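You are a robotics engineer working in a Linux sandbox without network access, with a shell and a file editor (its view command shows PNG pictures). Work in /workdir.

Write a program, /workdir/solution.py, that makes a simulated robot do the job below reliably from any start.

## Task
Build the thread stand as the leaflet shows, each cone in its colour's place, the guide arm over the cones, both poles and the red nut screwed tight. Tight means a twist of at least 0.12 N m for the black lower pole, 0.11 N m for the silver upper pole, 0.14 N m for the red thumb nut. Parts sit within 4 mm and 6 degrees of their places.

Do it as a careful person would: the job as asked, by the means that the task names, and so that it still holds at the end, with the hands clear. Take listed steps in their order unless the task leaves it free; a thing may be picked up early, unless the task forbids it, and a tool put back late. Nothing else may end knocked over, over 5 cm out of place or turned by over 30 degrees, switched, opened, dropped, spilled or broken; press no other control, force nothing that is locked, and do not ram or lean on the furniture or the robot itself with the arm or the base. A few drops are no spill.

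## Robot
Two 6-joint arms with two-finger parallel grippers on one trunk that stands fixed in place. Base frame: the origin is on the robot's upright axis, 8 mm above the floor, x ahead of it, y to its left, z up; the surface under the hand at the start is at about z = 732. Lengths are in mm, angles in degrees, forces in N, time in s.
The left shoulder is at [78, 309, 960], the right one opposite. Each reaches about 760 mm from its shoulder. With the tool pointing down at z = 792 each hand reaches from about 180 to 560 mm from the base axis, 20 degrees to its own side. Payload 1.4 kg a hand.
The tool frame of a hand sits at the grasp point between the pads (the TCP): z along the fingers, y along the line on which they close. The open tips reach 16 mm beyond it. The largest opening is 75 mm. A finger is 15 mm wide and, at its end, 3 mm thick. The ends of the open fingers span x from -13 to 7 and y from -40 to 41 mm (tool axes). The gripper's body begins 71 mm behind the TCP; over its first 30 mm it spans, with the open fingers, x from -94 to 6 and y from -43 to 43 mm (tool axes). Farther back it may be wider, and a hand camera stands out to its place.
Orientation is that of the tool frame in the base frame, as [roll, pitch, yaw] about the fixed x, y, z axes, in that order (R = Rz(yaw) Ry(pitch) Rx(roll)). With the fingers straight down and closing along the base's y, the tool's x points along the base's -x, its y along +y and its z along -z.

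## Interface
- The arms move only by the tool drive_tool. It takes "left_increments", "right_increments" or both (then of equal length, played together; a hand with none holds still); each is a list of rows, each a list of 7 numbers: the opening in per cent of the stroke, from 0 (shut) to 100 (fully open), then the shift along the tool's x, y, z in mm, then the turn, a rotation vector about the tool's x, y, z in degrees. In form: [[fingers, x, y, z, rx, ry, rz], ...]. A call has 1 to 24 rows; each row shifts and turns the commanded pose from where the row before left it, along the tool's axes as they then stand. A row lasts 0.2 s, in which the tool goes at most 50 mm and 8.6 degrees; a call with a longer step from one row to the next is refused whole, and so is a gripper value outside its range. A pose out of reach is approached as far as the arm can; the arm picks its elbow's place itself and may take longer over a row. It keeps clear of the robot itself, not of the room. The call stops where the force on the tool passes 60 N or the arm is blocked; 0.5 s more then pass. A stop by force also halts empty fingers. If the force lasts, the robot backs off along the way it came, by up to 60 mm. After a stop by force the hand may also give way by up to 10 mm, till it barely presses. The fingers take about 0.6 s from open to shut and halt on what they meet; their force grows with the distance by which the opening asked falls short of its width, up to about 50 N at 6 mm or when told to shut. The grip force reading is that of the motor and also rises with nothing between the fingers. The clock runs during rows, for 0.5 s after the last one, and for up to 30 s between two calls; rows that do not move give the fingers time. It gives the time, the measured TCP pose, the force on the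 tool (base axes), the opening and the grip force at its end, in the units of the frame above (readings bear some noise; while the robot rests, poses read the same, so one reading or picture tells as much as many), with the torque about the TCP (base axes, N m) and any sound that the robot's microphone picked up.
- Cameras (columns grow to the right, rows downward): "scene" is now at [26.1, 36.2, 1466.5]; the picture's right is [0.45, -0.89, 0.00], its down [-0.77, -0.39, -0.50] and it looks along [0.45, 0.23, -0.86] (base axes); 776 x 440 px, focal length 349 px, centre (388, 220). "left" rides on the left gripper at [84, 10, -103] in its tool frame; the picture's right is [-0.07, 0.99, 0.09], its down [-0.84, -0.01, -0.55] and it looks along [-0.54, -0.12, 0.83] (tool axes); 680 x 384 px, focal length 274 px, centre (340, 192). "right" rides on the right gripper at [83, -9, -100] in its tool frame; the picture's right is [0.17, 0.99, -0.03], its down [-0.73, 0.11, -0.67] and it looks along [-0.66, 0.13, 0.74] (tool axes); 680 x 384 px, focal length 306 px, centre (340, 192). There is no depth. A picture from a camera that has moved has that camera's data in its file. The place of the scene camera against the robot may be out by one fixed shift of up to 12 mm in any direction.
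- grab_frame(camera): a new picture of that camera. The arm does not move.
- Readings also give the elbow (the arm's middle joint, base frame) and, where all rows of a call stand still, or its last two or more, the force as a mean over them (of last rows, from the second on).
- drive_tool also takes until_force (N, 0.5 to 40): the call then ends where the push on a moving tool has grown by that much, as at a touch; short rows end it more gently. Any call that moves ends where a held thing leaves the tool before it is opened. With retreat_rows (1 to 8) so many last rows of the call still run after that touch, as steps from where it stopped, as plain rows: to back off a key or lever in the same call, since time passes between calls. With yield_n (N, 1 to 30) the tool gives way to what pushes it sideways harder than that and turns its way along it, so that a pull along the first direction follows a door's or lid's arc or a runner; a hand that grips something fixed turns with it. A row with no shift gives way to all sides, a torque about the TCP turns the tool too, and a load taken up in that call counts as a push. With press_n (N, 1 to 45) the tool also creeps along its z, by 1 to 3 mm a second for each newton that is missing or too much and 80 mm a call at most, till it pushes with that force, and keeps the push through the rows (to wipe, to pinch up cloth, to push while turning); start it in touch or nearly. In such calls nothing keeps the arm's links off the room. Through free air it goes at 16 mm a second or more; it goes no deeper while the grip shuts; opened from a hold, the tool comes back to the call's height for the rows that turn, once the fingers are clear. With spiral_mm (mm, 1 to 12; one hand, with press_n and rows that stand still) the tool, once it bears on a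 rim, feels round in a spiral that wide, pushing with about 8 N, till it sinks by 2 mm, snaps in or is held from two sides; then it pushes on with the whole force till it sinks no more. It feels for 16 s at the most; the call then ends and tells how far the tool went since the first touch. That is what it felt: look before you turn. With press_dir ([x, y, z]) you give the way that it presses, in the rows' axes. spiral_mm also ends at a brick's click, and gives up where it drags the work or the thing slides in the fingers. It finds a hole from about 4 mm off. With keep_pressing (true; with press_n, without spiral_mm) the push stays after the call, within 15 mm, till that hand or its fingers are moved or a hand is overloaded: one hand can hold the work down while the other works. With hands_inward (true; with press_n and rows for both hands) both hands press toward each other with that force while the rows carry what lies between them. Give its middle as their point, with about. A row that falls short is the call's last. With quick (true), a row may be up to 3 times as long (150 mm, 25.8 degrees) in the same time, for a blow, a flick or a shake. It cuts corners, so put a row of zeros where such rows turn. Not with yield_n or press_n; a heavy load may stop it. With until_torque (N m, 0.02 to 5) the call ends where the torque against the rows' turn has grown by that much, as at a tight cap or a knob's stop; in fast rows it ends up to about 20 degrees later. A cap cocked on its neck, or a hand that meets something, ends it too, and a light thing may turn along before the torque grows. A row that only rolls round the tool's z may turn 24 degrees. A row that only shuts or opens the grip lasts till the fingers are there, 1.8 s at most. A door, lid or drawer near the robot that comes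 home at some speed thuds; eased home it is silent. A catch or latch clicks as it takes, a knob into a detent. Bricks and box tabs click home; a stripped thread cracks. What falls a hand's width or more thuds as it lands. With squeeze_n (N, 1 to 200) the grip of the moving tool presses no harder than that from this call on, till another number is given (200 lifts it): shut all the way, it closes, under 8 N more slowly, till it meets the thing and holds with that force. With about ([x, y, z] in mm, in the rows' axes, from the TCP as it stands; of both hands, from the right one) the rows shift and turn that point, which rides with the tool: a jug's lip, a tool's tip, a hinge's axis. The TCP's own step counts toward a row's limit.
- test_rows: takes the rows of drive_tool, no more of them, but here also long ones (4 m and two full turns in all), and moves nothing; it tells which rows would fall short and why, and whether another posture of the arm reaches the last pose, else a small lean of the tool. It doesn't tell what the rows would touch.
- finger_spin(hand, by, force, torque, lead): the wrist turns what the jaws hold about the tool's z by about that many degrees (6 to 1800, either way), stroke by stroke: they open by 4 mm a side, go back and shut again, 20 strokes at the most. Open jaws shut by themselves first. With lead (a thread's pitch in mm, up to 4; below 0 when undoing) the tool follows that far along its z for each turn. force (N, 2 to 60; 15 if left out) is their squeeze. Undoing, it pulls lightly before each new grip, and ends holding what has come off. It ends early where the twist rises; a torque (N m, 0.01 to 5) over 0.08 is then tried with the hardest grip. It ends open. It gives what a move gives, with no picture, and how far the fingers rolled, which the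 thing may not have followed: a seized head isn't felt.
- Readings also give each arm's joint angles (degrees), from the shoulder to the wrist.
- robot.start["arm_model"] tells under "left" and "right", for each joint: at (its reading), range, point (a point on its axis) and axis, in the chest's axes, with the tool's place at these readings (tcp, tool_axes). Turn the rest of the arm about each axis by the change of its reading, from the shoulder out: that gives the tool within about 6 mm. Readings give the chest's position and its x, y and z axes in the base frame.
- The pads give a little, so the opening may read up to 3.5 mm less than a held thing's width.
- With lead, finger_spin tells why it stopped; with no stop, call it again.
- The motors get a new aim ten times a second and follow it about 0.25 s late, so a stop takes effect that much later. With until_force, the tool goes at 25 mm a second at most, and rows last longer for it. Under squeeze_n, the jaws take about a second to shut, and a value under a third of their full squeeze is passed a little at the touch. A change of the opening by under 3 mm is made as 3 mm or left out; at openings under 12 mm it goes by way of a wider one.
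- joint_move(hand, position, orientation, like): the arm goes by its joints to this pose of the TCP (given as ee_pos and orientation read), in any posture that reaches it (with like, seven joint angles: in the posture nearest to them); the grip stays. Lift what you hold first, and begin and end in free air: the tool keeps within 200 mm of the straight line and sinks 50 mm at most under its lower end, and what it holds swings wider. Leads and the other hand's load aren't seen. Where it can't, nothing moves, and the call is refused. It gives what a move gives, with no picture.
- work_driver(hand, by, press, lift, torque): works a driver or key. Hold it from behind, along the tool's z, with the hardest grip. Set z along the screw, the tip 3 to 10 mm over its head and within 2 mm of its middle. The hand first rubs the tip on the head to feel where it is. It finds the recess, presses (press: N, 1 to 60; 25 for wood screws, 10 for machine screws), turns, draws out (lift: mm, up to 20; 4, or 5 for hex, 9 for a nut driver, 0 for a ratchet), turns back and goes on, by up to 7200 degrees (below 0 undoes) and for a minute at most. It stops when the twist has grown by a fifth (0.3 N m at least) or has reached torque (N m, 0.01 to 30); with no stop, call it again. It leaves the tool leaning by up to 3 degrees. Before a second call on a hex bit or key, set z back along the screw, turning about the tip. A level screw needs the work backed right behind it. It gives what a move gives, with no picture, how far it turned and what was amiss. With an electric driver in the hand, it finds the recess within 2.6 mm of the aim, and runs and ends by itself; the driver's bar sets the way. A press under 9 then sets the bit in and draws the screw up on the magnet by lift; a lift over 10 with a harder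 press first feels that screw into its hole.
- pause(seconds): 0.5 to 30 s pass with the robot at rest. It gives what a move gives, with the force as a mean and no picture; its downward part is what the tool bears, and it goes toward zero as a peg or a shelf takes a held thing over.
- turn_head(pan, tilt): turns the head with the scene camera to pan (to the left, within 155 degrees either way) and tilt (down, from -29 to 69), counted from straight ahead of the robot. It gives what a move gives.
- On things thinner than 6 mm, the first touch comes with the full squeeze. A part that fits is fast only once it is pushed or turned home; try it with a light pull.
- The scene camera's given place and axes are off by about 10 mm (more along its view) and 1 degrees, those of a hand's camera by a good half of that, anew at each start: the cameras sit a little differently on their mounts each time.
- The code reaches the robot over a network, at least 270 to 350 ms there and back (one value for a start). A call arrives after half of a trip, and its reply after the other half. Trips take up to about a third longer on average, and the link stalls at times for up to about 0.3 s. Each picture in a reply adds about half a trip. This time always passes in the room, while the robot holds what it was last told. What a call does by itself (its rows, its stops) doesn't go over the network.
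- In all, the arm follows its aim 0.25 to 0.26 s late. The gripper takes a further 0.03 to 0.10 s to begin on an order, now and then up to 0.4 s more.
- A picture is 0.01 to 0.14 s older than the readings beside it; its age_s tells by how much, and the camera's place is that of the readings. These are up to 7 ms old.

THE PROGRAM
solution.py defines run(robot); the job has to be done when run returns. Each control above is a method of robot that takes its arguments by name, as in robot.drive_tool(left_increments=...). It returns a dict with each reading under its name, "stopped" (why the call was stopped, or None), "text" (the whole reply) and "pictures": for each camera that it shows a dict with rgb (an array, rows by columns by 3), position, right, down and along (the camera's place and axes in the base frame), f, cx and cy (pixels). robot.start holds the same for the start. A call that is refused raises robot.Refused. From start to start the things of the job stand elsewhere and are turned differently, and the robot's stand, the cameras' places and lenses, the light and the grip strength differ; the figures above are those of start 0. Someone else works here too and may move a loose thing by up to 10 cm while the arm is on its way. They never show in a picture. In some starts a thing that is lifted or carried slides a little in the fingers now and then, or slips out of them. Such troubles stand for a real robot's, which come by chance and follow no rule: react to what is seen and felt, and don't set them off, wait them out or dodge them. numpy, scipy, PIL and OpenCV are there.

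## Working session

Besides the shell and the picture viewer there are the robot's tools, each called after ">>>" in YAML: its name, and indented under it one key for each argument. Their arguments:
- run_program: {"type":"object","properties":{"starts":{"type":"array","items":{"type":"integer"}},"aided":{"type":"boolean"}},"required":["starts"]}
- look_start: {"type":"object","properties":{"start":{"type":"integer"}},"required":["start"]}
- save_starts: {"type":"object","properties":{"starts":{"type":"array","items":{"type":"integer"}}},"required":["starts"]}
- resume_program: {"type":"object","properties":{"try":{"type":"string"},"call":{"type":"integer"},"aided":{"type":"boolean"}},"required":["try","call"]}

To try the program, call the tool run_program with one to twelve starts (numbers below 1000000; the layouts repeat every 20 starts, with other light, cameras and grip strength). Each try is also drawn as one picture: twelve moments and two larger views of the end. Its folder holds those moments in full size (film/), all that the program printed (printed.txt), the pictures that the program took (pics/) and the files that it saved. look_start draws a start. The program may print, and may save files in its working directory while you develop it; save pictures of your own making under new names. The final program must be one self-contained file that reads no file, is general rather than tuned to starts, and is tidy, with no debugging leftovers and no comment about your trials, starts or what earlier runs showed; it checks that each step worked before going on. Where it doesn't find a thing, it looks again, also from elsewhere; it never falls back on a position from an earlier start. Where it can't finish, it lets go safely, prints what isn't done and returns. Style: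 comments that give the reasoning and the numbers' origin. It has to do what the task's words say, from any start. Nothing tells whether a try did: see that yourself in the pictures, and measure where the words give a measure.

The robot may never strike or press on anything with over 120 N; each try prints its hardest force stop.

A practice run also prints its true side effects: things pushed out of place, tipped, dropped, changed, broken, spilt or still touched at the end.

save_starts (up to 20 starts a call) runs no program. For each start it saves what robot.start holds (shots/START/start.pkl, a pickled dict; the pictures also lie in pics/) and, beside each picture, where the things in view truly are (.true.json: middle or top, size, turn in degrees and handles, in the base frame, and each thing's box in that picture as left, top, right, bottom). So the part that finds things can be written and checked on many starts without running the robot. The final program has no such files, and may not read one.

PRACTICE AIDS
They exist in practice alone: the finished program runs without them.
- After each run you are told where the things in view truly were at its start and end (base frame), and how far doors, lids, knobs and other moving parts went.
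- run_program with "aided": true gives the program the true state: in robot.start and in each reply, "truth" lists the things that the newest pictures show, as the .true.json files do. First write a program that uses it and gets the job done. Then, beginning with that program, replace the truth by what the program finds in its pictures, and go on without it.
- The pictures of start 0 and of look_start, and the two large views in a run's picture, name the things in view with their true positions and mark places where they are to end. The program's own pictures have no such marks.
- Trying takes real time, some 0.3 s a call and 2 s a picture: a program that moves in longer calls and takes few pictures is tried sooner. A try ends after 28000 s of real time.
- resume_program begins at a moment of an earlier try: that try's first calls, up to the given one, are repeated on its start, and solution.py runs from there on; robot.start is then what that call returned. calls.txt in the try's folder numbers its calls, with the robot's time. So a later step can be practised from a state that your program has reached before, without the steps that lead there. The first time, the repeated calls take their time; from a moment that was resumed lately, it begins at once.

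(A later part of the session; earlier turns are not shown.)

```bash
cd /workdir; cat src/e_find.py
```

```text
# ----------------------------------------------------------------------------
# Finding things by colour. Colours are taken against the grey table in the same
# picture, as logarithms, which cancels the light and the camera's colour cast:
# (lightness, red against green, blue against green), lowest and highest.
# ----------------------------------------------------------------------------
BLACK = ((-9, -0.12, -0.2), (-0.8, 0.25, 0.09))
COLOURS = {
    "foot": ((-1.5, -0.3, 0.035), (-0.25, -0.02, 0.35)),
    "rack": ((-1.4, 0.13, -0.9), (0.1, 0.55, -0.2)),
    "guide arm": ((-9, -9, -0.9), (0.1, -0.22, -0.16)),
    "teal cone": ((-9, -9, -0.16), (0, -0.35, 0.4)),
    "orange cone": ((-9, 0.4, -9), (0.1, 1.1, -0.33)),
    "cream cone": ((-1.0, -0.05, -0.4), (0.4, 0.16, -0.07)),
    "dish": BLACK, "lower pole": BLACK,
    "nut": ((-9, 0.65, -0.4), (0, 9, 0.4)),
    "eyelet": ((-1.5, 0.17, 0.02), (0.4, 0.8, 0.45)),
}
CARRIERS = {"rack": RACK_TOP, "foot": FOOT_TOP, "guide arm": GUIDE_TOP}      # flat things that others may lie on
KIT = {"foot": 1, "rack": 1, "guide arm": 1, "teal cone": 1, "orange cone": 1, "cream cone": 1, "lower pole": 1,
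       "dish": 3, "centre": 3, "nut": 1, "eyelet": 3, "upper pole": 1, "spindle": 3}


def paint(view, bodies, grow=0):
    """The pixels that these (shape, pose, scale) cover."""
    mask, C = np.zeros(view.rgb.shape[:2], np.uint8), view.camera.pose()
    for shape, T, scale in bodies:
        for cloud in shape.clouds:
            P = apply(T, cloud * scale)
            P = P[(P - C[:3, 3]) @ C[:3, 2] > 15]
            if len(P) > 2:
                corners = cv2.convexHull(np.round(view.project(P, C) * 8).astype(np.int32))
                cv2.fillConvexPoly(mask, corners, 1, shift=3)
    return cv2.dilate(mask, np.ones((2 * grow + 1,) * 2, np.uint8)) > 0


def bodies_of(things):
    return [(t.shape, t.pose(), t.scale()) for t in things]


def within_reach(world, P, inset=-10):
    """Whether a point lies over the table and within an arm's length (760) of a shoulder."""
    return (np.hypot(P[0] - 60, abs(P[1]) - 300) < 780
            and cv2.pointPolygonTest(world.table_top, (float(P[0]), float(P[1])), True) > inset)


def sample(image, uv):
    return cv2.remap(image, np.asarray(uv, np.float32), None, cv2.INTER_LINEAR, borderMode=cv2.BORDER_REPLICATE)


def tones(world, view):
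    """The picture as (lightness, red, blue) against the bare table."""
    if view.tones is None:
        logs = np.log(view.smooth + 4)
        raw = np.dstack([logs.mean(2), logs[..., 0] - logs[..., 1], logs[..., 2] - logs[..., 1]])
        grid = np.dstack(np.meshgrid(np.arange(0, view.size[0], 4), np.arange(0, view.size[1], 4)))
        P, some = view.on_plane(grid, world.table_z()), raw[::4, ::4]
        grey = (np.abs(some[..., 1:]).max(2) < 0.25) & (some[..., 0] > np.percentile(some[..., 0], 95) - 0.6)
        bare = grey & (np.abs(P[..., 0] - 480) < 220) & (np.abs(P[..., 1] - 150) < 480)
        bare &= ~paint(view, bodies_of(world.things))[::4, ::4]
        view.tones = raw - np.median(some[bare if bare.sum() > 100 else grey if grey.any() else ...], axis=0)
    return view.tones


def table_mask(world, view):
    return cv2.inRange(tones(world, view), (-0.4, -0.07, -0.07), (0.25, 0.07, 0.07))


def find_table(world, view):
    """Widen the table's outline by the largest patch of its grey in this picture."""
    mask = cv2.morphologyEx(table_mask(world, view), cv2.MORPH_OPEN, np.ones((7, 7), np.uint8))
    mask[paint(view, world.robot_bodies(), 12)] = 0
    patches, _ = cv2.findContours(mask, cv2.RETR_EXTERNAL, cv2.CHAIN_APPROX_SIMPLE)
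    corners = view.on_plane(max(patches, key=cv2.contourArea), world.table_z())[..., :2].astype(np.float32)
    world.table_top = cv2.convexHull(corners if world.table_top is None else np.vstack([corners, world.table_top]))


def centre_contrast(world, view, tops):
    """How clearly a centre's top shows at each of these points: a light disc (r = 15)
    with a dark hole (r = 4), lighter than most of what is around it."""
    tone = tones(world, view)
    hole, top, around = (sample(tone, view.project(tops[:, None] + ring(r, 0, 12))) for r in (0.8, 9.5, 19.5))
    top_light = np.percentile(top[..., 0], 20, axis=1)
    neutral = np.abs(np.median(top[..., 1:], axis=1)).max(1) < 0.12
    return neutral * np.min([top_light + 0.25, top_light - hole[..., 0].mean(1),
                             np.percentile(top[..., 0] - around[..., 0], 25, axis=1)], axis=0)


def colour_mask(world, view, kind):
    tone = tones(world, view)
    if kind in COLOURS:
        return cv2.inRange(tone, *COLOURS[kind]) > 0
    # White and steel have the table's hue, so they are told by their lightness against what is around.
    light = np.clip(tone[..., 0] * 100 + 180, 0, 255).astype(np.uint8)
    around = cv2.medianBlur(np.maximum(light, 150)[::3, ::3], 31)
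    against = light - cv2.resize(around, tuple(view.size.tolist())).astype(float)
    if kind == "centre":
        return (against > 9) & (np.abs(tone[..., 1:]).max(2) < 0.09)
    return (np.abs(against) > 12) & (np.abs(tone[..., 1:]).max(2) < 0.4)


def has_colour(world, view, thing):
    """Whether the picture has the thing's colour where the thing is believed to show."""
    if thing.kind == "centre" and thing.parent is world.table and tilt_of(thing.pose()) < 5:
        return centre_contrast(world, view, thing.point(ring(2, thing.shape.high[2], 6))).max() > 0.02
    if thing.kind not in COLOURS:
        return thing.match > 0.25
    P = thing.point(thing.shape.cloud[::len(thing.shape.cloud) // 300 + 1])
    uv = view.project(P)
    seen = view.inside(uv) & world.visible(P, view.camera.pose()[:3, 3], world.blockers(), thing)
    uv = np.round(uv[seen]).astype(int)
    return not len(uv) or colour_mask(world, view, thing.kind)[uv[:, 1], uv[:, 0]].mean() > 0.3


def resting_pose(kind, R, scale):
    """The pose of a part that is turned by R and rests with its middle over the origin."""
    shape = SHAPES[kind]
    return pose(R, -scale * (level(R @ shape.middle) + Z * (shape.cloud @ R[2]).min()))


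def resting_turns(kind, fallen):
    """The ways a part can be turned as it rests on a level face."""
    if kind in CARRIERS:
        turns = [turn(Z * yaw) for yaw in range(0, 360, 6)]
    else:
        turns = [np.eye(3)]
        if fallen:
            turns += [turn(X * 180)] * (kind in ("eyelet", "nut", "centre"))
            turns += [turn(Z * yaw) @ turn(X * tilt) for tilt in FALLEN_TILTS.get(kind, ()) for yaw in range(0, 360, 15)]
    return turns


# How far a fallen part's axis is from upright, by its profile; an eyelet also rests on stem and rim.
FALLEN_TILTS = {"eyelet": (54, 90), "spindle": (90,), "lower pole": (90,), "upper pole": (90,), "centre": (100,),
                "nut": (90,), **{cone: (94,) for cone in CONES}}


def resting_place(world, view, kind, uv, height):
    """The point under a thing whose middle, height above its support, shows at uv."""
    for carrier in world.things if kind not in CARRIERS else ():
        if carrier.kind in CARRIERS and carrier.parent is world.table:
            top = CARRIERS[carrier.kind] * carrier.scale()
            P = view.on_plane(uv, world.table_z() + top + height) - Z * height
            if carrier.shape.distance(apply(inv(carrier.pose()), [P - Z]) / carrier.scale())[0] < 1:
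                return P
    return view.on_plane(uv, world.table_z() + height) - Z * height


def best_overlap(world, view, kind, mask, unknown, blob, turns):
    """The resting poses, moved to where their silhouettes cover a blob best: (overlap, pose)."""
    shape, scale, results = SHAPES[kind], world.belief.x[world.size][0], []
    left, top, width, height = blob
    middle = np.array([left + (width - 1) / 2, top + (height - 1) / 2])
    for rest in (resting_pose(kind, R, scale) for R in turns):
        lift = apply(rest, shape.middle * scale)[2]
        drawn = paint(view, [(shape, shifted(rest, resting_place(world, view, kind, middle, lift)), scale)])
        x, y, w, h = cv2.boundingRect(drawn.astype(np.uint8))
        if not w:
            continue
        # The silhouette with a border of three pixels, slid over the blob.
        inner = np.pad(drawn[y:y + h, x:x + w], 3).astype(np.float32)
        border = cv2.dilate(inner, np.ones((7, 7), np.uint8)) - inner
        slide = np.abs([width - w, height - h]) // 2 + np.array([w, h]) // 4 + 2
        size, at = tuple((2 * slide + [w + 6, h + 6]).tolist()), (x + (w - 1) / 2, y + (h - 1) / 2)
        coloured, hidden = cv2.getRectSubPix(mask, size, at), cv2.getRectSubPix(unknown, size, at)
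        covered, spilt, covered_up = (cv2.matchTemplate(a, b, cv2.TM_CCORR)
                                      for a, b in ((coloured, inner), (coloured, border), (hidden, inner)))
        overlap = covered / (inner.sum() - 0.8 * covered_up + spilt)
        _, best, _, where = cv2.minMaxLoc(overlap)
        results.append((best, shifted(rest, resting_place(world, view, kind, middle + where - slide, lift))))
    return sorted(results, key=lambda result: -result[0])


def overlaps_others(world, thing):
    P = thing.point(thing.shape.cloud[::3])
    return any(t is not thing and t.kind not in CARRIERS
               and t.shape.distance(apply(inv(t.pose()), P) / t.scale()).min() < -5 for t in world.things)


def guess_by_colour(world, view, kind, unknown, fallen):
    """Poses whose silhouettes cover patches of the kind's colour, the best first."""
    shape, eye = SHAPES[kind], view.camera.pose()[:3, 3]
    mask = colour_mask(world, view, kind) & ~unknown
    joined = cv2.morphologyEx(mask.astype(np.uint8), cv2.MORPH_CLOSE, np.ones((3, 3), np.uint8))
    _, _, stats, middles = cv2.connectedComponentsWithStats(joined)
    mask, unknown, guesses = mask.astype(np.float32), unknown.astype(np.float32), []
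    for (*blob, area), middle in zip(stats[1:], middles[1:]):
        if area < 4:
            continue
        P = view.on_plane(middle, world.table_z() + shape.middle[2])
        across = 2 * shape.radius * view.f / norm(P - eye)
        if within_reach(world, P) and area > 0.02 * across ** 2 and 0.25 * across < max(blob[2:]) < 4 * across:
            guesses += best_overlap(world, view, kind, mask, unknown, blob, resting_turns(kind, fallen))[:1]
    return [T for overlap, T in sorted(guesses, key=lambda guess: -guess[0])
            if overlap > (0.4 if kind in COLOURS else 0.2)]


def guess_centres(world, view, unknown):
    """Poses of upright centres, from dark dots that a light disc surrounds."""
    light = cv2.GaussianBlur(tones(world, view)[..., 0], (0, 0), 0.8)
    dots = (light == cv2.erode(light, np.ones((5, 5)))) & (light < cv2.blur(light, (15, 15)) + 0.02) & ~unknown
    height = SHAPES["centre"].high[2]
    tops = view.on_plane(np.argwhere(dots)[:30000, ::-1], world.table_z() + height)
    contrast = centre_contrast(world, view, tops) if len(tops) else []
    return [pose(p=tops[i] - Z * height) for i in np.argsort(contrast)[::-1]
            if contrast[i] > 0.05 and within_reach(world, tops[i])]


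def find_one(world, view, kind, fallen=False):
    """Look in a picture for one more thing of a kind; add it to the world if it is there."""
    others = [t for t in world.things if t.kind not in CARRIERS or kind in CARRIERS or kind not in COLOURS
              or t.kind == "rack" and kind in CONES]
    unknown = paint(view, bodies_of(others) + world.robot_bodies(), 1)
    if kind == "centre" and not fallen:
        guesses = guess_centres(world, view, unknown)
    else:
        guesses = guess_by_colour(world, view, kind, unknown, fallen)
    for T in guesses[:5]:
        # The rack's board is square, so its holes and block have to tell its front.
        spins = (0, 90, 180, 270) if kind == "rack" else (0,)
        spin = min(spins, key=lambda spin: abs(wrap(heading(T[:3, 1]) + spin)))
        free_spin = 4.0 * (kind in CARRIERS) + 12.0 * (5 < tilt_of(T) < 175)
        thing = world.add(kind, world.table, inv(world.table.pose()) @ T @ pose(turn(Z * spin)),
                          lying(2 + 0.004 * norm(T[:3, 3] - view.camera.pose()[:3, 3]), free_spin))
        if world.fit(view, [thing], world.blockers(),
                     lambda t: has_colour(world, view, t) and not overlaps_others(world, t)):
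            return thing
        world.forget(thing)
    return None


def find_leaflet(world, view):
    """Slide the leaflet's pattern of ink and paper over the table behind the foot."""
    ink = on_leaflet([(-130, 232), (-150, 238), (-170, 240), (-185, 240), (135, 60), (150, 65), (172, 65), (185, 60),
                      (145, 35), (175, 35), (-55, 218), (40, 222), (70, 217), (150, 224), (180, 217), (-165, 128),
                      (-140, 122), (-70, 126), (-40, 120)])
    paper = on_leaflet([(u, v) for u in (-195, -95, 10, 95, 205) for v in (272, 95)]
                       + [(60, 308), (120, 308), (190, 308), (-160, 205), (160, 18), (100, 45), (-110, 45),
                          (10, 45), (105, 150), (205, 150), (10, 150)])
    light = cv2.GaussianBlur(tones(world, view)[..., 0], (0, 0), 1.2)
    foot, C, best = world.one("foot").pose()[:3, 3], view.camera.pose(), (-np.inf, None)
    places = foot + np.array(list(itertools.product(range(40, 400, 7), range(-350, 550, 7), [0])))
    for yaw in range(-130, -49, 4):
        R = turn(Z * yaw)
        dark, bright = (sample(light, view.project(places[:, None] + P @ R.T, C)) for P in (ink, paper))
        contrast = bright.mean(1) - 2 * bright.std(1) - np.maximum(dark, -0.9).mean(1)
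        if contrast.max() > best[0]:
            best = contrast.max(), pose(R, places[contrast.argmax()] * [1, 1, 0])
    leaflet = world.add("leaflet", world.table, best[1], lying(10, 4, 2, 1))
    if not world.fit(view, [leaflet], world.blockers()):
        world.forget(leaflet)


def read_colour_order(world, view):
    """The cones from left to right, from step 6 and from the picture of the finished stand.
    None unless one order fits clearly best."""
    leaflet, tone = world.one("leaflet"), tones(world, view)
    printed = {"teal cone": (-0.7, 0.0), "orange cone": (0.6, -0.5), "cream cone": (0.05, -0.2)}
    misfits = dict.fromkeys(itertools.permutations(CONES), 0.0)
    for spots in ([(-77.5, 164), (-53.5, 160), (-30.5, 156)], [(34.5, 46), (54.5, 42.5), (72, 39)]):
        P = leaflet.point(on_leaflet(spots))
        uv = np.round(view.project(P)).astype(int)
        if (view.inside(uv) & world.visible(P, view.camera.pose()[:3, 3], world.blockers(), leaflet)).all():
            for order in misfits:
                misfits[order] += np.sum((tone[uv[:, 1], uv[:, 0], 1:] - [printed[cone] for cone in order]) ** 2)
    first, second = sorted(misfits, key=misfits.get)[:2]
    return first if misfits[second] - misfits[first] > 0.2 else None


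def find_upper_pole(world, view):
    """Steel mirrors the rack, so there the pole shows by its edges only. It stands in the
    rack's back row, on the side where the black one doesn't."""
    rack = world.one("rack")
    others = [t for t in world.things if t is not rack]
    for side in (-1, 1) if rack else ():
        place = rack.point([43 * side, 58, RACK_TOP])
        if world.one("lower pole") and norm(world.one("lower pole").pose()[:3, 3] - place) > 43:
            pole = world.add("upper pole", world.table, inv(world.table.pose()) @ pose(p=place), lying(12))
            if world.fit(view, [pole], world.blockers(), ignore=paint(view, bodies_of(others), 1)):
                return pole
            world.forget(pole)
    return None


def find_missing(world, view):
    """Add whatever of the kit isn't known yet and shows in this picture."""
    for kind, count in KIT.items():
        if kind == "upper pole" and not world.all(kind):
            find_upper_pole(world, view)
        while kind not in ("upper pole", "spindle") and len(world.all(kind)) < count:
            thing = find_one(world, view, kind)
            if thing is None:
                break
            if kind == "rack":
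                for place in RACK_SPINDLES:
                    world.add("spindle", thing, pose(p=place), lying(0.2, tilt=0.4))
        if world.one("foot") and not world.one("leaflet") and kind == "foot":
            find_leaflet(world, view)


def refit(world, view, thing):
    """Try whether the picture agrees clearly better if the thing has moved a little."""
    before, match, support = world.belief.P.copy(), thing.match, thing.support
    thing.loosen(thing.leeway())
    if world.fit(view, [thing], world.blockers(),
                 lambda t: t.match > 0.7 and t.support > support + 0.15 and has_colour(world, view, t)):
        return True
    world.belief.P, thing.match = before, match
    return False


def relocate(world, view, carrier):
    """Look all over a picture for the foot or the rack; what stands on it goes along."""
    family = [t for t in world.things if t.root() is carrier]
    world.things = [t for t in world.things if t not in family]
    twin = find_one(world, view, carrier.kind)
    if twin:
        carrier.put(world.table, twin.relative(), lying(2, 1))
        world.forget(twin)
    world.things = family + world.things


def keep_up(world, view):
    """Track the known things in a picture. One that doesn't match is looked for close by. A loose
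    one is forgotten if its colour has gone too: someone has moved it, or it never was there."""
    found = world.track(view)
    for thing in list(world.things) if found else ():
        doubtful = thing not in found or isinstance(thing.parent, Arm) and thing.support < 0.85
        if not doubtful or thing.match is None or thing.shown < 0.3:
            continue
        if refit(world, view, thing):
            found.append(thing)
        elif thing.parent is world.table and thing.shown > 0.5:
            if thing.kind in ("foot", "rack"):
                relocate(world, view, thing)
            elif not has_colour(world, view, thing):
                world.forget(thing)
    return found
```

```bash
cd /workdir; cat src/f_motion.py src/g_look.py
```

```text
# ----------------------------------------------------------------------------
# Moving without touching anything.
# ----------------------------------------------------------------------------
class Trouble(Exception):
    """A step didn't work; the caller looks again and retries it."""


class NoWay(Trouble):
    """An arm has no free way to a pose; nothing has moved."""


class Room:
    """All that one arm has to keep clear of, as points, frozen at this moment."""

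    def __init__(self, world, hand, without=(), close_work=False, reserved=()):
        """For close work the other arm is taken to be out of the way, and the fingers, which then move
        slowly and under the camera, need a third of the clearance. reserved: more bodies to avoid."""
        self.world, self.hand, self.arm, self.close_work = world, hand, world.arms[hand], close_work
        things = [t for t in world.things if t not in without and t.root().parent is not self.arm]
        bodies = [*bodies_of(things), *reserved, *world.robot_bodies([] if close_work else [OTHER[hand]])]
        self.points = np.vstack([apply(T, shape.cloud * scale) for shape, T, scale in bodies])
        self.squares, self.floor = (self.points ** 2).sum(1), world.table_z() + world.unseen_height
        held = world.held(hand)
        self.load = [] if held is None or held in without else [(held.shape, held.relative(), held.scale())]

    def clearance(self, bodies, enough=60.0):
        """The least distance of some bodies from the room, or enough if it is more."""
        for shape, T, scale in bodies:
            middle = apply(T, shape.middle * scale)
            enough = min(enough, (shape.cloud @ T[2, :3]).min() * scale + T[2, 3] - self.floor)
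            reach = shape.radius * scale + max(enough, 0)
            P = self.points[self.squares - self.points @ (2 * middle) < reach ** 2 - middle @ middle]
            P = apply(inv(T), P) / scale
            P = P[((P > shape.low - max(enough, 0)) & (P < shape.high + max(enough, 0))).all(1)]
            if len(P):
                enough = min(enough, shape.distance(P).min() * scale)
        return enough

    def around(self, q, gap=None, enough=60.0):
        """The clearance of the arm and its load at these joint angles."""
        bodies = self.world.arm_bodies(self.hand, q, gap)[:-1]
        tool = bodies[2][1]
        if self.close_work:
            enough, bodies = 3 * self.clearance(bodies[:2], enough / 3), bodies[2:]
        return self.clearance(bodies + [(shape, tool @ T, scale) for shape, T, scale in self.load], enough)

    def along(self, poses, gap=None, enough=60.0):
        """The least clearance on straight lines through some tool poses; -99 if out of reach."""
        for A, B in zip(poses, poses[1:]):
            for share in np.linspace(0, 1, int(max(apart(A, B)) / 12) + 2):
                q = self.arm.solve(between(A, B, share))
                if joint_room(q) < 0:
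                    return -99.0
                enough = self.around(q, gap, enough)
                if enough < 0:
                    return enough
        return enough

    def route(self, start, goal, margin=22.0):
        """Joint angles to pass on the way, found by growing a tree from both ends. The margin
        that is asked grows from what there is at the ends."""
        ends = [(self.arm.pose(q)[:3, 3], min(0.7 * c, c - 1.5)) for q in (start, goal) for c in [self.around(q)]]

        def spare(q):
            at = self.arm.pose(q)[:3, 3]
            return self.around(q) - min(margin, *(least + 0.15 * norm(at - end) for end, least in ends))

        def passable(a, b):
            length, done = np.abs(b - a) @ LEVERS, 0.0
            while done < length:
                more = spare(a + (b - a) * done / length)
                if more < 0:
                    return False
                done += more + 10
            return True

        random, trees = np.random.default_rng(0), [[[start]], [[goal]]]
        path = [start, goal] if passable(start, goal) else None
        for attempt in range(300):
            if path:
                break
            # Leaning the shoulder back lifts the hand and draws it in.
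            wild = random.uniform(0.2, 1) * min(1.0, 0.3 + attempt / 60)
            via = start + (goal - start) * np.clip(random.uniform(-0.3, 1.3), 0, 1)
            via = via + wild * random.normal([0, -25, 0, 0, 0, 0], [20, 15, 20, 20, 15, 15])
            if joint_room(via) < 0 or spare(via) < 0:
                continue
            links = []
            for tree in trees:
                near = sorted(tree, key=lambda branch: np.abs(branch[-1] - via) @ LEVERS)[:3]
                link = next((branch for branch in near if passable(branch[-1], via)), None)
                if link:
                    tree.append(link + [via])
                    links.append(link)
            if len(links) == 2:
                path = links[0] + [via] + links[1][::-1]
        if not path:
            raise NoWay("no free way for the %s arm" % self.hand)
        for i in range(len(path) - 2, 0, -1):
            if passable(path[i - 1], path[i + 1]):
                del path[i]
        return path


LEVERS = np.array([700, 700, 500, 270, 200, 120]) * RAD     # mm that a degree of each joint moves the hand at most
SIGHT = unit([-0.35, 0, 0.94])      # in tool axes: where a hand's camera sees past the fingers
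PARKED = {hand: pose(tool_turn(60 * side, 20), (200, 560 * side, 1030)) for hand, side in zip(HANDS, (1, -1))}


class Rig:
    """The robot's controls, with every reply and picture passed on to the world."""

    def __init__(self, robot):
        self.robot, self.reply, self.world = robot, robot.start, World(robot.start)
        self.arms = self.world.arms
        self.opening = {hand: arm.gap for hand, arm in self.arms.items()}       # as last asked, in mm
        self.aims, self.holds = {}, {}

    def call(self, control, **arguments):
        try:
            self.reply = getattr(self.robot, control)(**arguments)
        except self.robot.Refused as refusal:
            raise Trouble("%s was refused: %s" % (control, refusal))
        for hand, arm in self.arms.items():
            arm.moved_to(read_pose(self.reply, hand))
            arm.gap = self.reply[hand + "_finger_gap"]
        return self.reply["stopped"]

    def picture(self, camera):
        return self.world.view(camera, self.robot.grab_frame(camera=camera)["pictures"][camera])

    def look(self, camera):
        view = self.picture(camera)
        view.found = keep_up(self.world, view)
        if view.found:
            find_missing(self.world, view)
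        return view

    def rows(self, hand, angles):
        """The rows that lead through a series of joint readings."""
        poses, opening = [link_frames(hand, q)[6] for q in angles], min(100.0, 100 * self.opening[hand] / STROKE)
        steps = [inv(A) @ B for A, B in zip(poses, poses[1:])]
        return np.round([[opening, *step[:3, 3], *turn_of(step[:3, :3])] for step in steps], 3).tolist()

    def play(self, hand, rows, **options):
        for first in range(0, len(rows), 24):
            if self.call("drive_tool", **{hand + "_increments": rows[first:first + 24]}, **options):
                break
        return self.reply["stopped"]

    def go(self, hand, T, margin=22.0):
        """Take the tool to a pose by a free way."""
        arm = self.arms[hand]
        goal = arm.solve(T)
        if joint_room(goal) < -2:
            raise NoWay("out of the %s arm's reach" % hand)
        path, angles = Room(self.world, hand).route(arm.q, goal, margin), [self.aims.pop(hand, arm.q), arm.q]
        for a, b in zip(path, path[1:]):
            fine = [link_frames(hand, q)[6] for q in np.linspace(a, b, 9)]
            steps = 8 * max(np.max(np.divide(apart(A, B), (40, 8))) for A, B in zip(fine, fine[1:]))
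            angles += list(np.linspace(a, b, int(steps) + 2)[1:])
        if self.play(hand, self.rows(hand, angles)):
            raise Trouble("the %s arm was stopped: %s" % (hand, self.reply["stopped"]))

    def line(self, hand, *goals, step=12.0, touching=False, **options):
        """Take the tool straight through some poses, step mm in a row. Returns why it was stopped, if it was.
        The soft arm presses with about 1.3 N for each mm that its aim lies beyond what it touches, so with
        touching that aim is remembered, and the next move begins by taking it back."""
        arm = self.arms[hand]
        angles = [self.aims.get(hand, arm.solve(arm.pose()))]
        for A, B in zip((arm.pose(angles[0]), *goals), goals):
            count = int(np.max(np.divide(apart(A, B), (step, min(1.5 * step, 7.5))))) + 1
            angles += [arm.solve(between(A, B, share)) for share in np.linspace(0, 1, count + 1)[1:]]
        if min(map(joint_room, angles[1:])) < min(-3, joint_room(arm.q) - 1):
            raise Trouble("out of the %s arm's reach" % hand)
        if self.aims.pop(hand, None) is not None or touching:
            arm.strain()
        if not self.play(hand, self.rows(hand, angles), **options) and touching:
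            self.aims[hand] = angles[-1]
        return self.reply["stopped"]

    def relax(self, hand):
        """Stop pressing, or the hand would spring forward as it lets go."""
        if hand in self.aims:
            self.line(hand, self.arms[hand].pose())

    def settle(self, hand, T, within=0.7):
        """Friction leaves the tool about a millimetre off its command, and a joint that breaks
        free overshoots, so add a part of what is missing until it is close. Height matters less."""
        for _ in range(8):
            now = self.arms[hand].pose()
            if norm((T[:3, 3] - now[:3, 3]) * (1, 1, 0.5)) < within and apart(now, T)[1] < 1:
                break
            self.line(hand, between(now, T, 0.7))

    def fingers(self, hand, opening, **options):
        self.opening[hand] = opening
        self.play(hand, [[min(100.0, 100 * opening / STROKE), 0, 0, 0, 0, 0, 0]], **options)
        return self.arms[hand].gap

    def park(self, hand):
        if apart(self.arms[hand].pose(), PARKED[hand])[0] > 60:
            self.go(hand, PARKED[hand])

    def viewpoint(self, hand, point, yaw, pitch, distance):
        """The tool pose from which the hand's camera has a point well in its picture."""
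        R = tool_turn(yaw, pitch)
        return pose(R, point - R @ (self.world.cameras[hand].relative()[:3, 3] + distance * SIGHT))


# ----------------------------------------------------------------------------
# Looking around.
# ----------------------------------------------------------------------------
def watch(rig, hand, point, cost, reserved=()):
    """Bring a hand's camera to where it sees a point. cost(yaw, pitch, distance) ranks the
    viewpoints. Returns whether one could be reached."""
    world, arm = rig.world, rig.arms[hand]
    room, blockers = Room(world, hand, reserved=reserved), world.blockers([OTHER[hand]])
    options = itertools.product(heading(point - arm.root) + np.arange(-90, 91, 15), range(-30, 61, 15),
                                (170, 210, 260, 320, 390, 470))
    routes = 0
    for option in sorted(options, key=lambda option: cost(*option)):
        T = rig.viewpoint(hand, point, *option)
        q, eye = arm.solve(T), (T @ world.cameras[hand].relative())[:3, 3]
        if joint_room(q) > 4 and world.visible(point[None], eye, blockers)[0] and room.around(q) > 28:
            try:
                rig.go(hand, T)
                return True
            except NoWay:
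                routes += 1
                if routes == 3:
                    break
    return False


def near(yaw, pitch, distance):
    """A cost for watch: how far a viewpoint is from this one."""
    return lambda y, p, d: abs(wrap(y - yaw)) + abs(p - pitch) + abs(d - distance) / 4


def look_at(rig, hand, thing, side, distance=230):
    """Whether a thing shows in a close picture, taken so many degrees aside of the arm's direction."""
    P = thing.point(thing.shape.cloud)
    top = level(P.mean(0)) + Z * (P[:, 2].max() + 3)
    wish = near(heading(top - ROOTS[hand]) + side, 15, distance)
    return watch(rig, hand, top, wish) and thing in rig.look(hand).found


def confirm(rig, hand, thing):
    """Look at a thing from other sides until it shows."""
    return any(thing in rig.world.things and look_at(rig, hand, thing, side) for side in (35, -35, 0))


def overlook(rig, pan=15):
    """A picture from the head, with all that it shows taken in."""
    if norm(np.subtract(rig.reply["head pan, tilt"], (pan, 57))) > 2:
        rig.call("turn_head", pan=pan, tilt=57)
    view = rig.picture("scene")
    if rig.world.unseen_height:
        find_table(rig.world, view)
    view.found = keep_up(rig.world, view)
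    find_missing(rig.world, view)
    return view


def search_views(rig):
    """Pictures of the whole table: from the head, then from each hand over its own side."""
    for hand in HANDS:
        rig.park(hand)
    for pan in (15, 40, -15):
        yield overlook(rig, pan)
    for hand, rows in (("left", (50, 300, 550)), ("right", (50, -200))):
        for y, x in itertools.product(rows, (350, 580)):
            point = np.array([x, y, rig.world.table_z() + 110])
            if watch(rig, hand, point, near(heading(point - ROOTS[hand]), -15, 260)):
                yield rig.look(hand)
        rig.park(hand)


def look_for(rig, kind, count):
    """Search until so many things of a kind are known, standing or fallen. Returns whether they are."""
    world, views = rig.world, search_views(rig)
    while len(world.all(kind)) < count:
        view = next(views, None)
        if view is None:
            return False
        if view.found and len(world.all(kind)) < count:
            find_one(world, view, kind, fallen=True)
    return True


def calibrate(rig, hand):
    """Show the arm's camera the known things from varied postures; that tells the arm's errors."""
    world, root = rig.world, ROOTS[hand]
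    foot = world.one("foot").pose()[:3, 3]
    own = [t.pose()[:3, 3] for t in world.things if t.kind in (CONES if hand == "left" else ("rack", "guide arm"))]
    own = np.mean(own or [foot], axis=0)
    matched = 0
    for share, yaw, pitch, distance in ((0.5, 0, -15, 280), (0.5, 30, 0, 280), (1, 0, 0, 210), (1, -30, -15, 210),
                                        (0, -45, 0, 210), (0, 0, 15, 210), (0, 45, 0, 210)):
        point = foot + share * (own - foot)
        if watch(rig, hand, point + Z * 110, near(heading(point - root) + yaw, pitch, distance)):
            view = rig.picture(hand)
            if rig.opening[hand] > 30 and world.fit_fingers(view, hand):
                rig.fingers(hand, 25)
                view = rig.picture(hand)
                world.fit_fingers(view, hand)
            matched += len(keep_up(world, view)) > 1
            if matched > 2:
                find_missing(world, view)
    rig.fingers(hand, STROKE)
    rig.park(hand)
    if matched < 4:
        raise Trouble("the %s camera's pictures don't agree with the head's" % hand)


def survey(rig):
    """Find the kit, learn the arms' errors and read the leaflet. Returns the cones from left to right."""
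    world = rig.world
    view = world.view("scene", rig.robot.start["pictures"]["scene"])
    find_table(world, view)
    if find_one(world, view, "foot"):
        find_leaflet(world, view)       # it stands tall enough to be in an arm's way
    for hand in HANDS:
        rig.opening[hand] = STROKE
        rig.park(hand)
    for pan in (10, 35, -12):
        overlook(rig, pan)
    if not world.one("foot") or not world.one("leaflet"):
        raise Trouble("the foot or the leaflet doesn't show")
    for hand in HANDS:
        calibrate(rig, hand)
    world.unseen_height = 0.0
    orders = [read_colour_order(world, overlook(rig))]
    for hand, side in itertools.product(HANDS, (0, 30, -30)):
        if orders[-1] and orders.count(orders[-1]) > 1:
            break
        point = world.one("leaflet").point(on_leaflet([(0, 100)])[0] - 5 * Y)
        if watch(rig, hand, point, near(heading(point - ROOTS[hand]) + side, 30, 320)):
            view = rig.look(hand)
            world.fit(view, [world.one("leaflet")], world.blockers())
            orders.append(read_colour_order(world, view))
    else:
        raise Trouble("the cones' colours can't be read from the leaflet")
    for kind, count in KIT.items():
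        look_for(rig, kind, count)
    return orders[-1]
```

```bash
cd /workdir; cat src/h_plan.py src/j_main.py; cat full.py
```

```text
# ----------------------------------------------------------------------------
# Choosing grips. The stand is too far and too high for fingers that point straight
# down, so they lean forward. They always close level, across the part's axis.
# ----------------------------------------------------------------------------
class Grip:
    """How a kind of part is held. places: where on its axis the pads may take it, and how far
    behind their tips (low parts get the very tips); lift: what frees it from where it stands."""

    def __init__(self, places, width, squeeze, lift=30.0):
        self.places, self.width, self.squeeze, self.lift = places, width, squeeze, lift
        self.gap = min(STROKE, width + 18)


GRIPS = {
    "lower pole": Grip([(95, 11), (65, 11)], 16.5, 45), "upper pole": Grip([(70, 11), (45, 11)], 15.0, 45),
    "spindle": Grip([(60, 11), (85, 11)], 7.4, 50, lift=55), "dish": Grip([(7, 0)], 20.2, 40),
    "centre": Grip([(12, 0), (20, 0), (20, 7)], 35.0, 30), "guide arm": Grip([(8, 0)], 20.6, 50),
    "nut": Grip([(6.5, 0), (13, 3.5)], 28.5, 20), "eyelet": Grip([(7.5, 0), (12.5, 3.5)], 13.8, 25),
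    **{cone: Grip([(76, 9)], 46.0, 25) for cone in CONES},
}
YAWS = np.array(sorted(range(-100, 101, 10), key=abs))      # from the arm's own direction
BEST_PITCH = 36     # leaves the wrist mid-range over the stand and the camera a good view


def tool_at(point, yaw, pitch, bite, floor=0.0):
    """The tool pose that has a point between the pads, bite behind the tips, which stay off the floor.
    At the very tips it is the lower corner of a leaning pad that holds."""
    R = tool_turn(yaw, pitch)
    T = pose(R, point - R @ (0 if bite else pitch / 12, 0, 15 - bite))
    return shifted(T, Z * max(0.0, floor + 1.5 - apply(T, TIP_CORNERS)[:, 2].min()))


class Hold(NamedTuple):
    """A hand's place on a part; pitch counts from the part's axis, side from the guide arm's bar."""
    hand: str
    height: float
    bite: float
    pitch: float
    side: float = None

    def tool(self, thing, T, yaw, lean=0.0):
        """The tool pose with the part at T, its axis leaning by lean toward the hand's heading yaw."""
        floor = (thing.shape.cloud @ T[2, :3]).min() * thing.scale() + T[2, 3]
        point = apply(T, (thing.axis + Z * self.height) * thing.scale())
        return tool_at(point, yaw, wrap(self.pitch - lean), self.bite, floor)


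class Seat:
    """Where a part goes: its axis meets the point `at` of the thing `on`, and from there it sinks
    by depth, the last mm of that (thread) by being screwed."""

    def __init__(self, kind, on, at, depth, thread=0.0):
        self.kind, self.on, self.at = kind, on, at
        self.depth, self.free = depth * on.scale(), (depth - thread) * on.scale()

    def entry(self):
        return self.on.point(self.at)

    def pose(self, thing, sunk):
        """The pose of the part when it has sunk so far; it heads as the foot does."""
        R = self.on.root().pose()[:3, :3]
        return pose(R, self.entry() - Z * sunk - R @ thing.axis * thing.scale())


def backed_off(T):
    """Where the hand waits before it takes a part and after it has let go."""
    return shifted(T, Z * 12 - 45 * T[:3, 2])


def access_cost(room, T, gap, lift, limit=np.inf):
    """How awkward it is to reach a tool pose from behind and to go straight up from it; inf if it can't be
    done or is above limit. A stretched arm strays, so a straight elbow counts."""
    arm, poses = room.arm, [backed_off(T), T, shifted(T, Z * lift)]
    cost = abs(wrap(yaw_of(T) - heading(T[:3, 3] - arm.root))) / 4
    q = arm.solve(T) if cost < limit else None
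    if joint_room(q) < 0:
        return np.inf
    least = min(joint_room(q), *(joint_room(arm.solve(P)) for P in poses[::2]))
    cost += 1.2 * max(0, 15 - least) + 0.6 * max(0, 60 - q[2])
    clear = room.around(q, gap, 20) if least >= 0 and cost < limit else 0
    if clear > 3.5 and cost + 3 * (20 - clear) < limit:
        clear = room.along(poses, gap, clear)
    return cost + 3 * (20 - clear) if clear > 3.5 else np.inf


def fits_hand(world, hand, thing, T, tool):
    """Whether the part at T stays clear of the palm and the camera."""
    P = apply(T, thing.shape.cloud * thing.scale())
    return all(shape.distance(apply(inv(B), P)).min() > 5 for shape, B, _ in world.hand_bodies(hand, tool, 0)[2:])


def on_its_side(T):
    return 15 < tilt_of(T) < 165


def stances(T, root):
    """(yaw, lean): the headings from which level jaws can take a part at T, and how far it leans that way."""
    if on_its_side(T):
        return [(heading(T[:3, 2]), tilt_of(T)), (heading(T[:3, 2]) + 180, -tilt_of(T))]
    spin = heading(T[:3, 0])
    return [(spin + np.round(heading(T[:3, 3] - root) - spin, -1) + yaw, 180.0 * (T[2, 2] < 0)) for yaw in YAWS]


class Stop:
    """A pose in which a part rests, with (cost, yaw, lean) for each Hold that a hand can have on it there."""

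    def __init__(self, world, thing, T, lift, only=None):
        self.pose, self.ways, grip = T, {}, GRIPS[thing.kind]
        for hand in (hand for hand in HANDS if norm(level(T[:3, 3] - ROOTS[hand])) < 820):
            room = Room(world, hand, [thing], close_work=True)
            for (yaw, lean), place, pitch in itertools.product(stances(T, ROOTS[hand]), grip.places,
                                                               range(-180, 180, 6)):
                side = round(yaw - heading(T[:3, 0])) % 360 if thing.kind == "guide arm" else None
                hold = Hold(hand, *place, pitch, side)
                if -45 < wrap(pitch - lean) < 85 and (hold.bite or not lean) and (only is None or hold in only):
                    extra = 4 * grip.places.index(place) + abs(pitch - BEST_PITCH) / 4 * (not lean)
                    tool, limit = hold.tool(thing, T, yaw, lean), self.ways.get(hold, [np.inf])[0] - extra
                    cost = access_cost(room, tool, grip.gap, lift, limit)
                    if cost < limit and fits_hand(world, hand, thing, T, tool):
                        self.ways[hold] = cost + extra, yaw, lean


class Carry(NamedTuple):
    cost: float
    hold: Hold
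    source: Stop
    target: Stop


def easiest_carry(source, target):
    costs = {hold: way[0] + target.ways[hold][0] for hold, way in source.ways.items() if hold in target.ways}
    hold = min(costs, key=costs.get, default=None)
    return Carry(costs.get(hold, np.inf), hold, source, target)


def free_spots(world, thing):
    """Roomy places on the table: between the arms, and close in front of each, where its wrist turns farthest."""
    taken = np.vstack([t.point(t.shape.cloud[::4]) for t in world.things if t is not thing])
    spots = np.array([(x, y, world.table_z()) for x in range(250, 600, 20) for y in range(-400, 620, 20)
                      if within_reach(world, (x, y), 35 + thing.shape.radius)])
    room = np.array([norm(level(taken - spot), axis=1).min() for spot in spots]) - thing.shape.radius
    best = {np.argmax(np.minimum(room, 70) - 0.35 * norm(level(spots - (*wish, 0)), axis=1) - 999 * (room < 15))
            for wish in ((380, 0), (300, 0), (470, 0), (320, 300), (320, -300))}
    return [spots[i] for i in best if room[i] >= 15]


def table_stops(world, thing, fallen, only=None):
    """Stops on the bare table. A fallen part is turned upright by way of lying with its top away from the arm."""
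    stops = []
    for spot in free_spots(world, thing):
        away = heading(spot - ROOTS["left" if spot[1] > 0 else "right"])
        turns = [turn(Z * (away + spin)) for spin in ((0, -90, 90, 180) if thing.kind == "guide arm" else (0,))]
        turns *= thing.kind != "spindle"
        if (fallen or not turns) and thing.kind in FALLEN_TILTS:
            turns += [turn(Z * (away + spin)) @ turn(Y * FALLEN_TILTS[thing.kind][-1]) for spin in (0, 180)]
            turns += [turn(X * 180)] * int(tilt_of(thing.pose()) > 165)
        for R in turns:
            stops.append(Stop(world, thing, shifted(resting_pose(thing.kind, R, thing.scale()), spot), 30, only))
    return stops


def plan_carry(world, thing, goal, detours=True):
    """The first Carry on the easiest way to a goal Stop, with the cost of the whole way (inf if there is none).
    Where no one hold suits both ends, the part is set down on the table and taken anew."""
    source = Stop(world, thing, thing.pose(), GRIPS[thing.kind].lift)
    direct = easiest_carry(source, goal)
    least = sum(min((way[0] for way in stop.ways.values()), default=np.inf) for stop in (source, goal))
    detour = 90 if "pole" in thing.kind else 40     # a pole left standing by itself may topple
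    if not detours or direct.cost <= least + detour:
        return direct
    stops = table_stops(world, thing, tilt_of(thing.pose()) > 15)
    best = {stop: easiest_carry(stop, goal) for stop in [source, *stops]}
    for _, a, b in itertools.product(range(3), best, stops):
        first = easiest_carry(a, b)
        if first.cost + detour + best[b].cost < best[a].cost:
            best[a] = first._replace(cost=first.cost + detour + best[b].cost)
    return best[source]


def plan_strokes(world, thing):
    """(Hold, first yaw, last yaw) of the widest clockwise stroke on a part that is screwed."""
    grip, T, best = GRIPS[thing.kind], thing.pose(), (-np.inf, None)
    for hand in HANDS:
        room = Room(world, hand, [thing], close_work=True)
        for pitch, place in itertools.product(range(0, 85, 6), grip.places):
            hold, run = Hold(hand, *place, pitch), []
            for yaw in heading(T[:3, 3] - room.arm.root) + np.arange(-60, 61, 10):
                tool = hold.tool(thing, shifted(T, -Z * 4), yaw)      # it sinks as it is screwed
                q = room.arm.solve(tool)
                free = (joint_room(q) > 5 and room.around(q, grip.gap, 12) > 10
                        and fits_hand(world, hand, thing, T, tool) and joint_room(room.arm.solve(backed_off(tool))) > 0)
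                run = run + [(yaw, q[2])] if free else []
                merit = len(run) - abs(pitch - BEST_PITCH) / 20 - max(0, 60 - min([60] + [e for _, e in run])) / 10
                if len(run) > 2 and merit > best[0]:
                    best = merit, (hold, run[-1][0], run[0][0])
    return best[1]


# ----------------------------------------------------------------------------
# The job.
# ----------------------------------------------------------------------------
def clear_hands(rig):
    """Get both arms free of the work, put down what they still hold, and park them."""
    world = rig.world
    for hand in sorted(HANDS, key=lambda hand: world.held(hand) is not None):
        arm = rig.arms[hand]
        with suppress(Trouble):
            check_hold(rig, hand)
        rig.relax(hand)
        thing = world.held(hand)
        if thing is None and rig.opening[hand] == 0:
            rig.fingers(hand, min(STROKE, arm.gap + 15))
        room, T = Room(world, hand), arm.pose()
        if room.around(arm.q) < 10:
            ways = [shifted(T, Z * up) for up in (30, 60, 110)] + [backed_off(T)] * (thing is None)
            with suppress(Trouble):
                rig.line(hand, max(ways, key=lambda way: room.along([between(T, way, 0.8), way], enough=20)), step=8)
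        if thing:
            stops = table_stops(world, thing, False, [rig.holds[hand]])
            stop = min(stops, key=lambda stop: min(stop.ways.values(), default=(np.inf,))[0], default=None)
            if stop and stop.ways:
                set_down(rig, hand, stop)
        rig.park(hand)


def persist(rig, step, *arguments, tries=8):
    """Do a step; after trouble, get clear, look again and repeat it."""
    for left in reversed(range(tries)):
        try:
            return step(rig, *arguments)
        except Trouble as trouble:
            if not left:
                raise
            print("Trying again:", trouble)
            with suppress(Trouble):
                clear_hands(rig)
            overlook(rig)


def unload(rig, guide):
    """Move what lies on the guide arm to the table."""
    world = rig.world
    for thing in [t for t in world.things if t.parent is world.table and t.kind in GRIPS and t is not guide]:
        if guide.shape.distance(apply(inv(guide.pose()), thing.point(thing.shape.cloud))).min() < 2:
            source = Stop(world, thing, thing.pose(), 30)
            carry = min((easiest_carry(source, stop) for stop in table_stops(world, thing, tilt_of(thing.pose()) > 15)),
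                        key=lambda carry: carry.cost)
            if carry.hold is None:
                raise Trouble("the %s on the guide arm is out of reach" % thing.kind)
            take(rig, thing, carry)
            set_down(rig, carry.hold.hand, carry.target)


def fit_part(rig, seat):
    """Bring a loose part of the right kind to a seat. Returns it."""
    world, kind = rig.world, seat.kind
    overlook(rig)
    for _ in range(6):
        if not look_for(rig, kind, 1 + sum(t.built for t in world.all(kind))):
            raise Trouble("no loose %s can be found" % kind)
        loose = [t for t in world.all(kind) if not t.built]
        if kind == "guide arm":
            unload(rig, loose[0])
        goal = Stop(world, loose[0], seat.pose(loose[0], seat.free), seat.free + 18)
        hand = next((hand for hand in HANDS if world.held(hand) in loose), None)
        if hand is None:
            loose.sort(key=lambda thing: plan_carry(world, thing, goal, False).cost if len(loose) > 1 else 0)
            plans = ((thing, plan_carry(world, thing, goal)) for thing in loose)
            thing, carry = next(((thing, carry) for thing, carry in plans if carry.cost < np.inf), (None, None))
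            if carry is None:
                raise Trouble("no hand can bring a %s to its seat" % kind)
            debug(kind, thing.pose()[:3, 3], "%.0f" % carry.cost, carry.hold, carry.target is goal or carry.target.pose[:3, 2:].T)
            hand = carry.hold.hand
            take(rig, thing, carry)
            if carry.target is not goal:
                set_down(rig, hand, carry.target)
                continue
        if rig.holds[hand] not in goal.ways:
            raise Trouble("the seat of the %s is out of reach" % kind)
        thing = world.held(hand)
        insert(rig, hand, seat, goal.ways[rig.holds[hand]][1])
        leave(rig, hand, seat)
        return thing
    raise Trouble("the %s doesn't get to its seat" % kind)


def fit_row(rig, seats):
    """Fill three seats, the farthest first, so that no hand has to reach over a finished one."""
    far = sorted(seats, key=lambda seat: -min(norm(seat.entry() - root) for root in ROOTS.values()))
    parts = {seat: persist(rig, fit_part, seat) for seat in far}
    return [parts[seat] for seat in seats]


def on_spindles(kinds, spindles, rest):
    """Seats on the spindles for parts that come to rest so high over the foot's underside."""
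    return [Seat(kind, spindle, Z * SPINDLE_LENGTH, SPINDLE_LENGTH + SPINDLE_REST - rest)
            for kind, spindle in zip(kinds, spindles)]


STEPS = ("finding the kit", "the lower pole", "the spindles", "the dishes", "the centres", "the cones",
         "the upper pole", "the guide arm", "the nut", "the eyelets")


def build(rig):
    """The leaflet's steps in its order; yields after each of STEPS."""
    cones = survey(rig)
    foot = rig.world.one("foot")
    yield
    seat = Seat("lower pole", foot, (*FOOT_STUD, STUD_TOP), *THREADS["lower pole"])
    lower = persist(rig, fit_part, seat)
    persist(rig, screw, lower, seat, tries=3)
    yield
    spindles = fit_row(rig, [Seat("spindle", foot, (*at, FOOT_TOP), FOOT_TOP - SPINDLE_REST) for at in FOOT_HOLES])
    yield
    for kinds, rest in ((["dish"] * 3, FOOT_TOP), (["centre"] * 3, CENTRE_REST), (cones, CONE_REST)):
        fit_row(rig, on_spindles(kinds, spindles, rest))
        yield
    seat = Seat("upper pole", lower, Z * LOWER_TOP, *THREADS["upper pole"])
    upper = persist(rig, fit_part, seat)
    persist(rig, screw, upper, seat, tries=3)
    yield
    guide = persist(rig, fit_part, Seat("guide arm", upper, Z * UPPER_TOP, UPPER_TOP - UPPER_SHOULDER))
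    yield
    seat = Seat("nut", upper, Z * UPPER_TOP, *THREADS["nut"])
    nut = persist(rig, fit_part, seat)
    persist(rig, square, guide, tries=3)
    persist(rig, screw, nut, seat, tries=3)
    yield
    fit_row(rig, [Seat("eyelet", guide, (*at, GUIDE_TOP), EYELET_STEM) for at in GUIDE_HOLES])
    yield


def run(robot):
    rig, done = Rig(robot), 0
    try:
        for _ in build(rig):
            done += 1
        print("The thread stand is built.")
    except Trouble as trouble:
        print("Stopped because %s. Not done: %s." % (trouble, ", ".join(STEPS[done:])))
    with suppress(Trouble):
        clear_hands(rig)
"""practice wrapper round core.build: log, overlays, checkpoints"""
import sys; sys.path.insert(0,'/workdir')
from dv import *
from rec import Rec
import core,traceback,builtins
S={}
def debug(*a):
    print(S['rig'].robot.n,*a,file=S['f'],flush=True)
def trace(rig,h,tag,thing,seat):
    r=rig.reply;extra=[l for l in r['text'].split('\n') if not l.startswith(('left','right','chest','head','t:')) and l.strip()]
    debug('  ',tag,turn(-Z*yaw_of(rig.arms[h].pose()))@(thing.point(thing.axis)-seat.entry()),'m %.2f'%(thing.match or 0),'F',r[h+'_force'],r[h+'_finger_gap'])
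core.trace=trace;core.debug=debug;core.print=lambda *a:debug('!!',*a)
_ku=core.keep_up
def ku(w,v):
    before=list(w.things);f=_ku(w,v)
    if S:
        cv2.imwrite(f"d/o{S['rig'].robot.n:04d}.jpg",overlay(w,v),[1,88])
        gone=[(t.kind,t.pose()[:2,3].round().tolist()) for t in before if t not in w.things]
        if gone or not f: debug('forgot',gone,'found',len(f))
    return f
core.keep_up=ku
_rf=core.refit
def rf(w,v,t):
    A=t.pose();m=t.support;ok=_rf(w,v,t)
    if ok and S and (t.parent is not w.table or apart(A,t.pose())[0]>4): debug('refit',t.kind,'%.1f mm %.1f deg'%apart(A,t.pose()),'%.2f>%.2f'%(m,t.support))
    return ok
core.refit=rf
_call=Rig.call
def call(self,c,**k):
    s=_call(self,c,**k);extra=[l for l in self.reply['text'].split('\n') if not l.startswith(('left','right','chest','head','t:')) and l.strip()]
    if extra: debug('  >',' | '.join(extra)[:160])
    return s
Rig.call=call
def ck(name):
    rig=S['rig'];robot=rig.robot;rig.robot=None;pickle.dump((robot.n,rig,S['res']),open(f'd/ck_{robot.n}.pkl','wb'));rig.robot=robot
    debug('== done',name,'t=%.0f'%rig.reply['t'],'real %.0f cpu %.0f'%(time.time()-S['t0'],time.process_time()))
class Enough(Exception): pass
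def memo(f):
    def g(rig,*a,**k):
        i=S['i'];S['i']+=1
        if i<len(S['res']): return S['res'][i]
        if i>=S['upto']: raise Enough
        r=f(rig,*a,**k);S['res'].append(r)
        if i==0: debug(r,[(k,len(rig.world.all(k))) for k in KIT if len(rig.world.all(k))!=KIT[k]],'foot',rig.world.one('foot').pose()[:3,3],'size',rig.world.belief.x[rig.world.size])
        ck('%d %s'%(i,' '.join(getattr(x,'__name__',None) or x.kind for x in a[:2])));return r
    return g
core.persist=memo(core.persist);core.survey=memo(core.survey)
def start(robot,path=None,upto=99):
    if path:
        n,rig,res=pickle.load(open(path,'rb'));rig.robot=Rec(robot,n)
        for t in rig.world.things: t.shape=SHAPES[t.kind]
    else: rig=Rig(Rec(robot));res=[]
    S.update(rig=rig,res=res,i=0,f=open('d/out.txt','w'),t0=time.time(),upto=upto);return rig
def go(robot,path=None,upto=99):
    rig=start(robot,path,upto)
    try:
        for _ in build(rig): pass
        debug('BUILT');print('built')
    except Enough: pass
    except Exception as e: debug('FAILED',traceback.format_exc()[-900:]);print('failed',S['i'],repr(e)[:150])
    try: clear_hands(rig);overlook(rig)
    except Exception as e: debug('END',repr(e))
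    ck('end')
```

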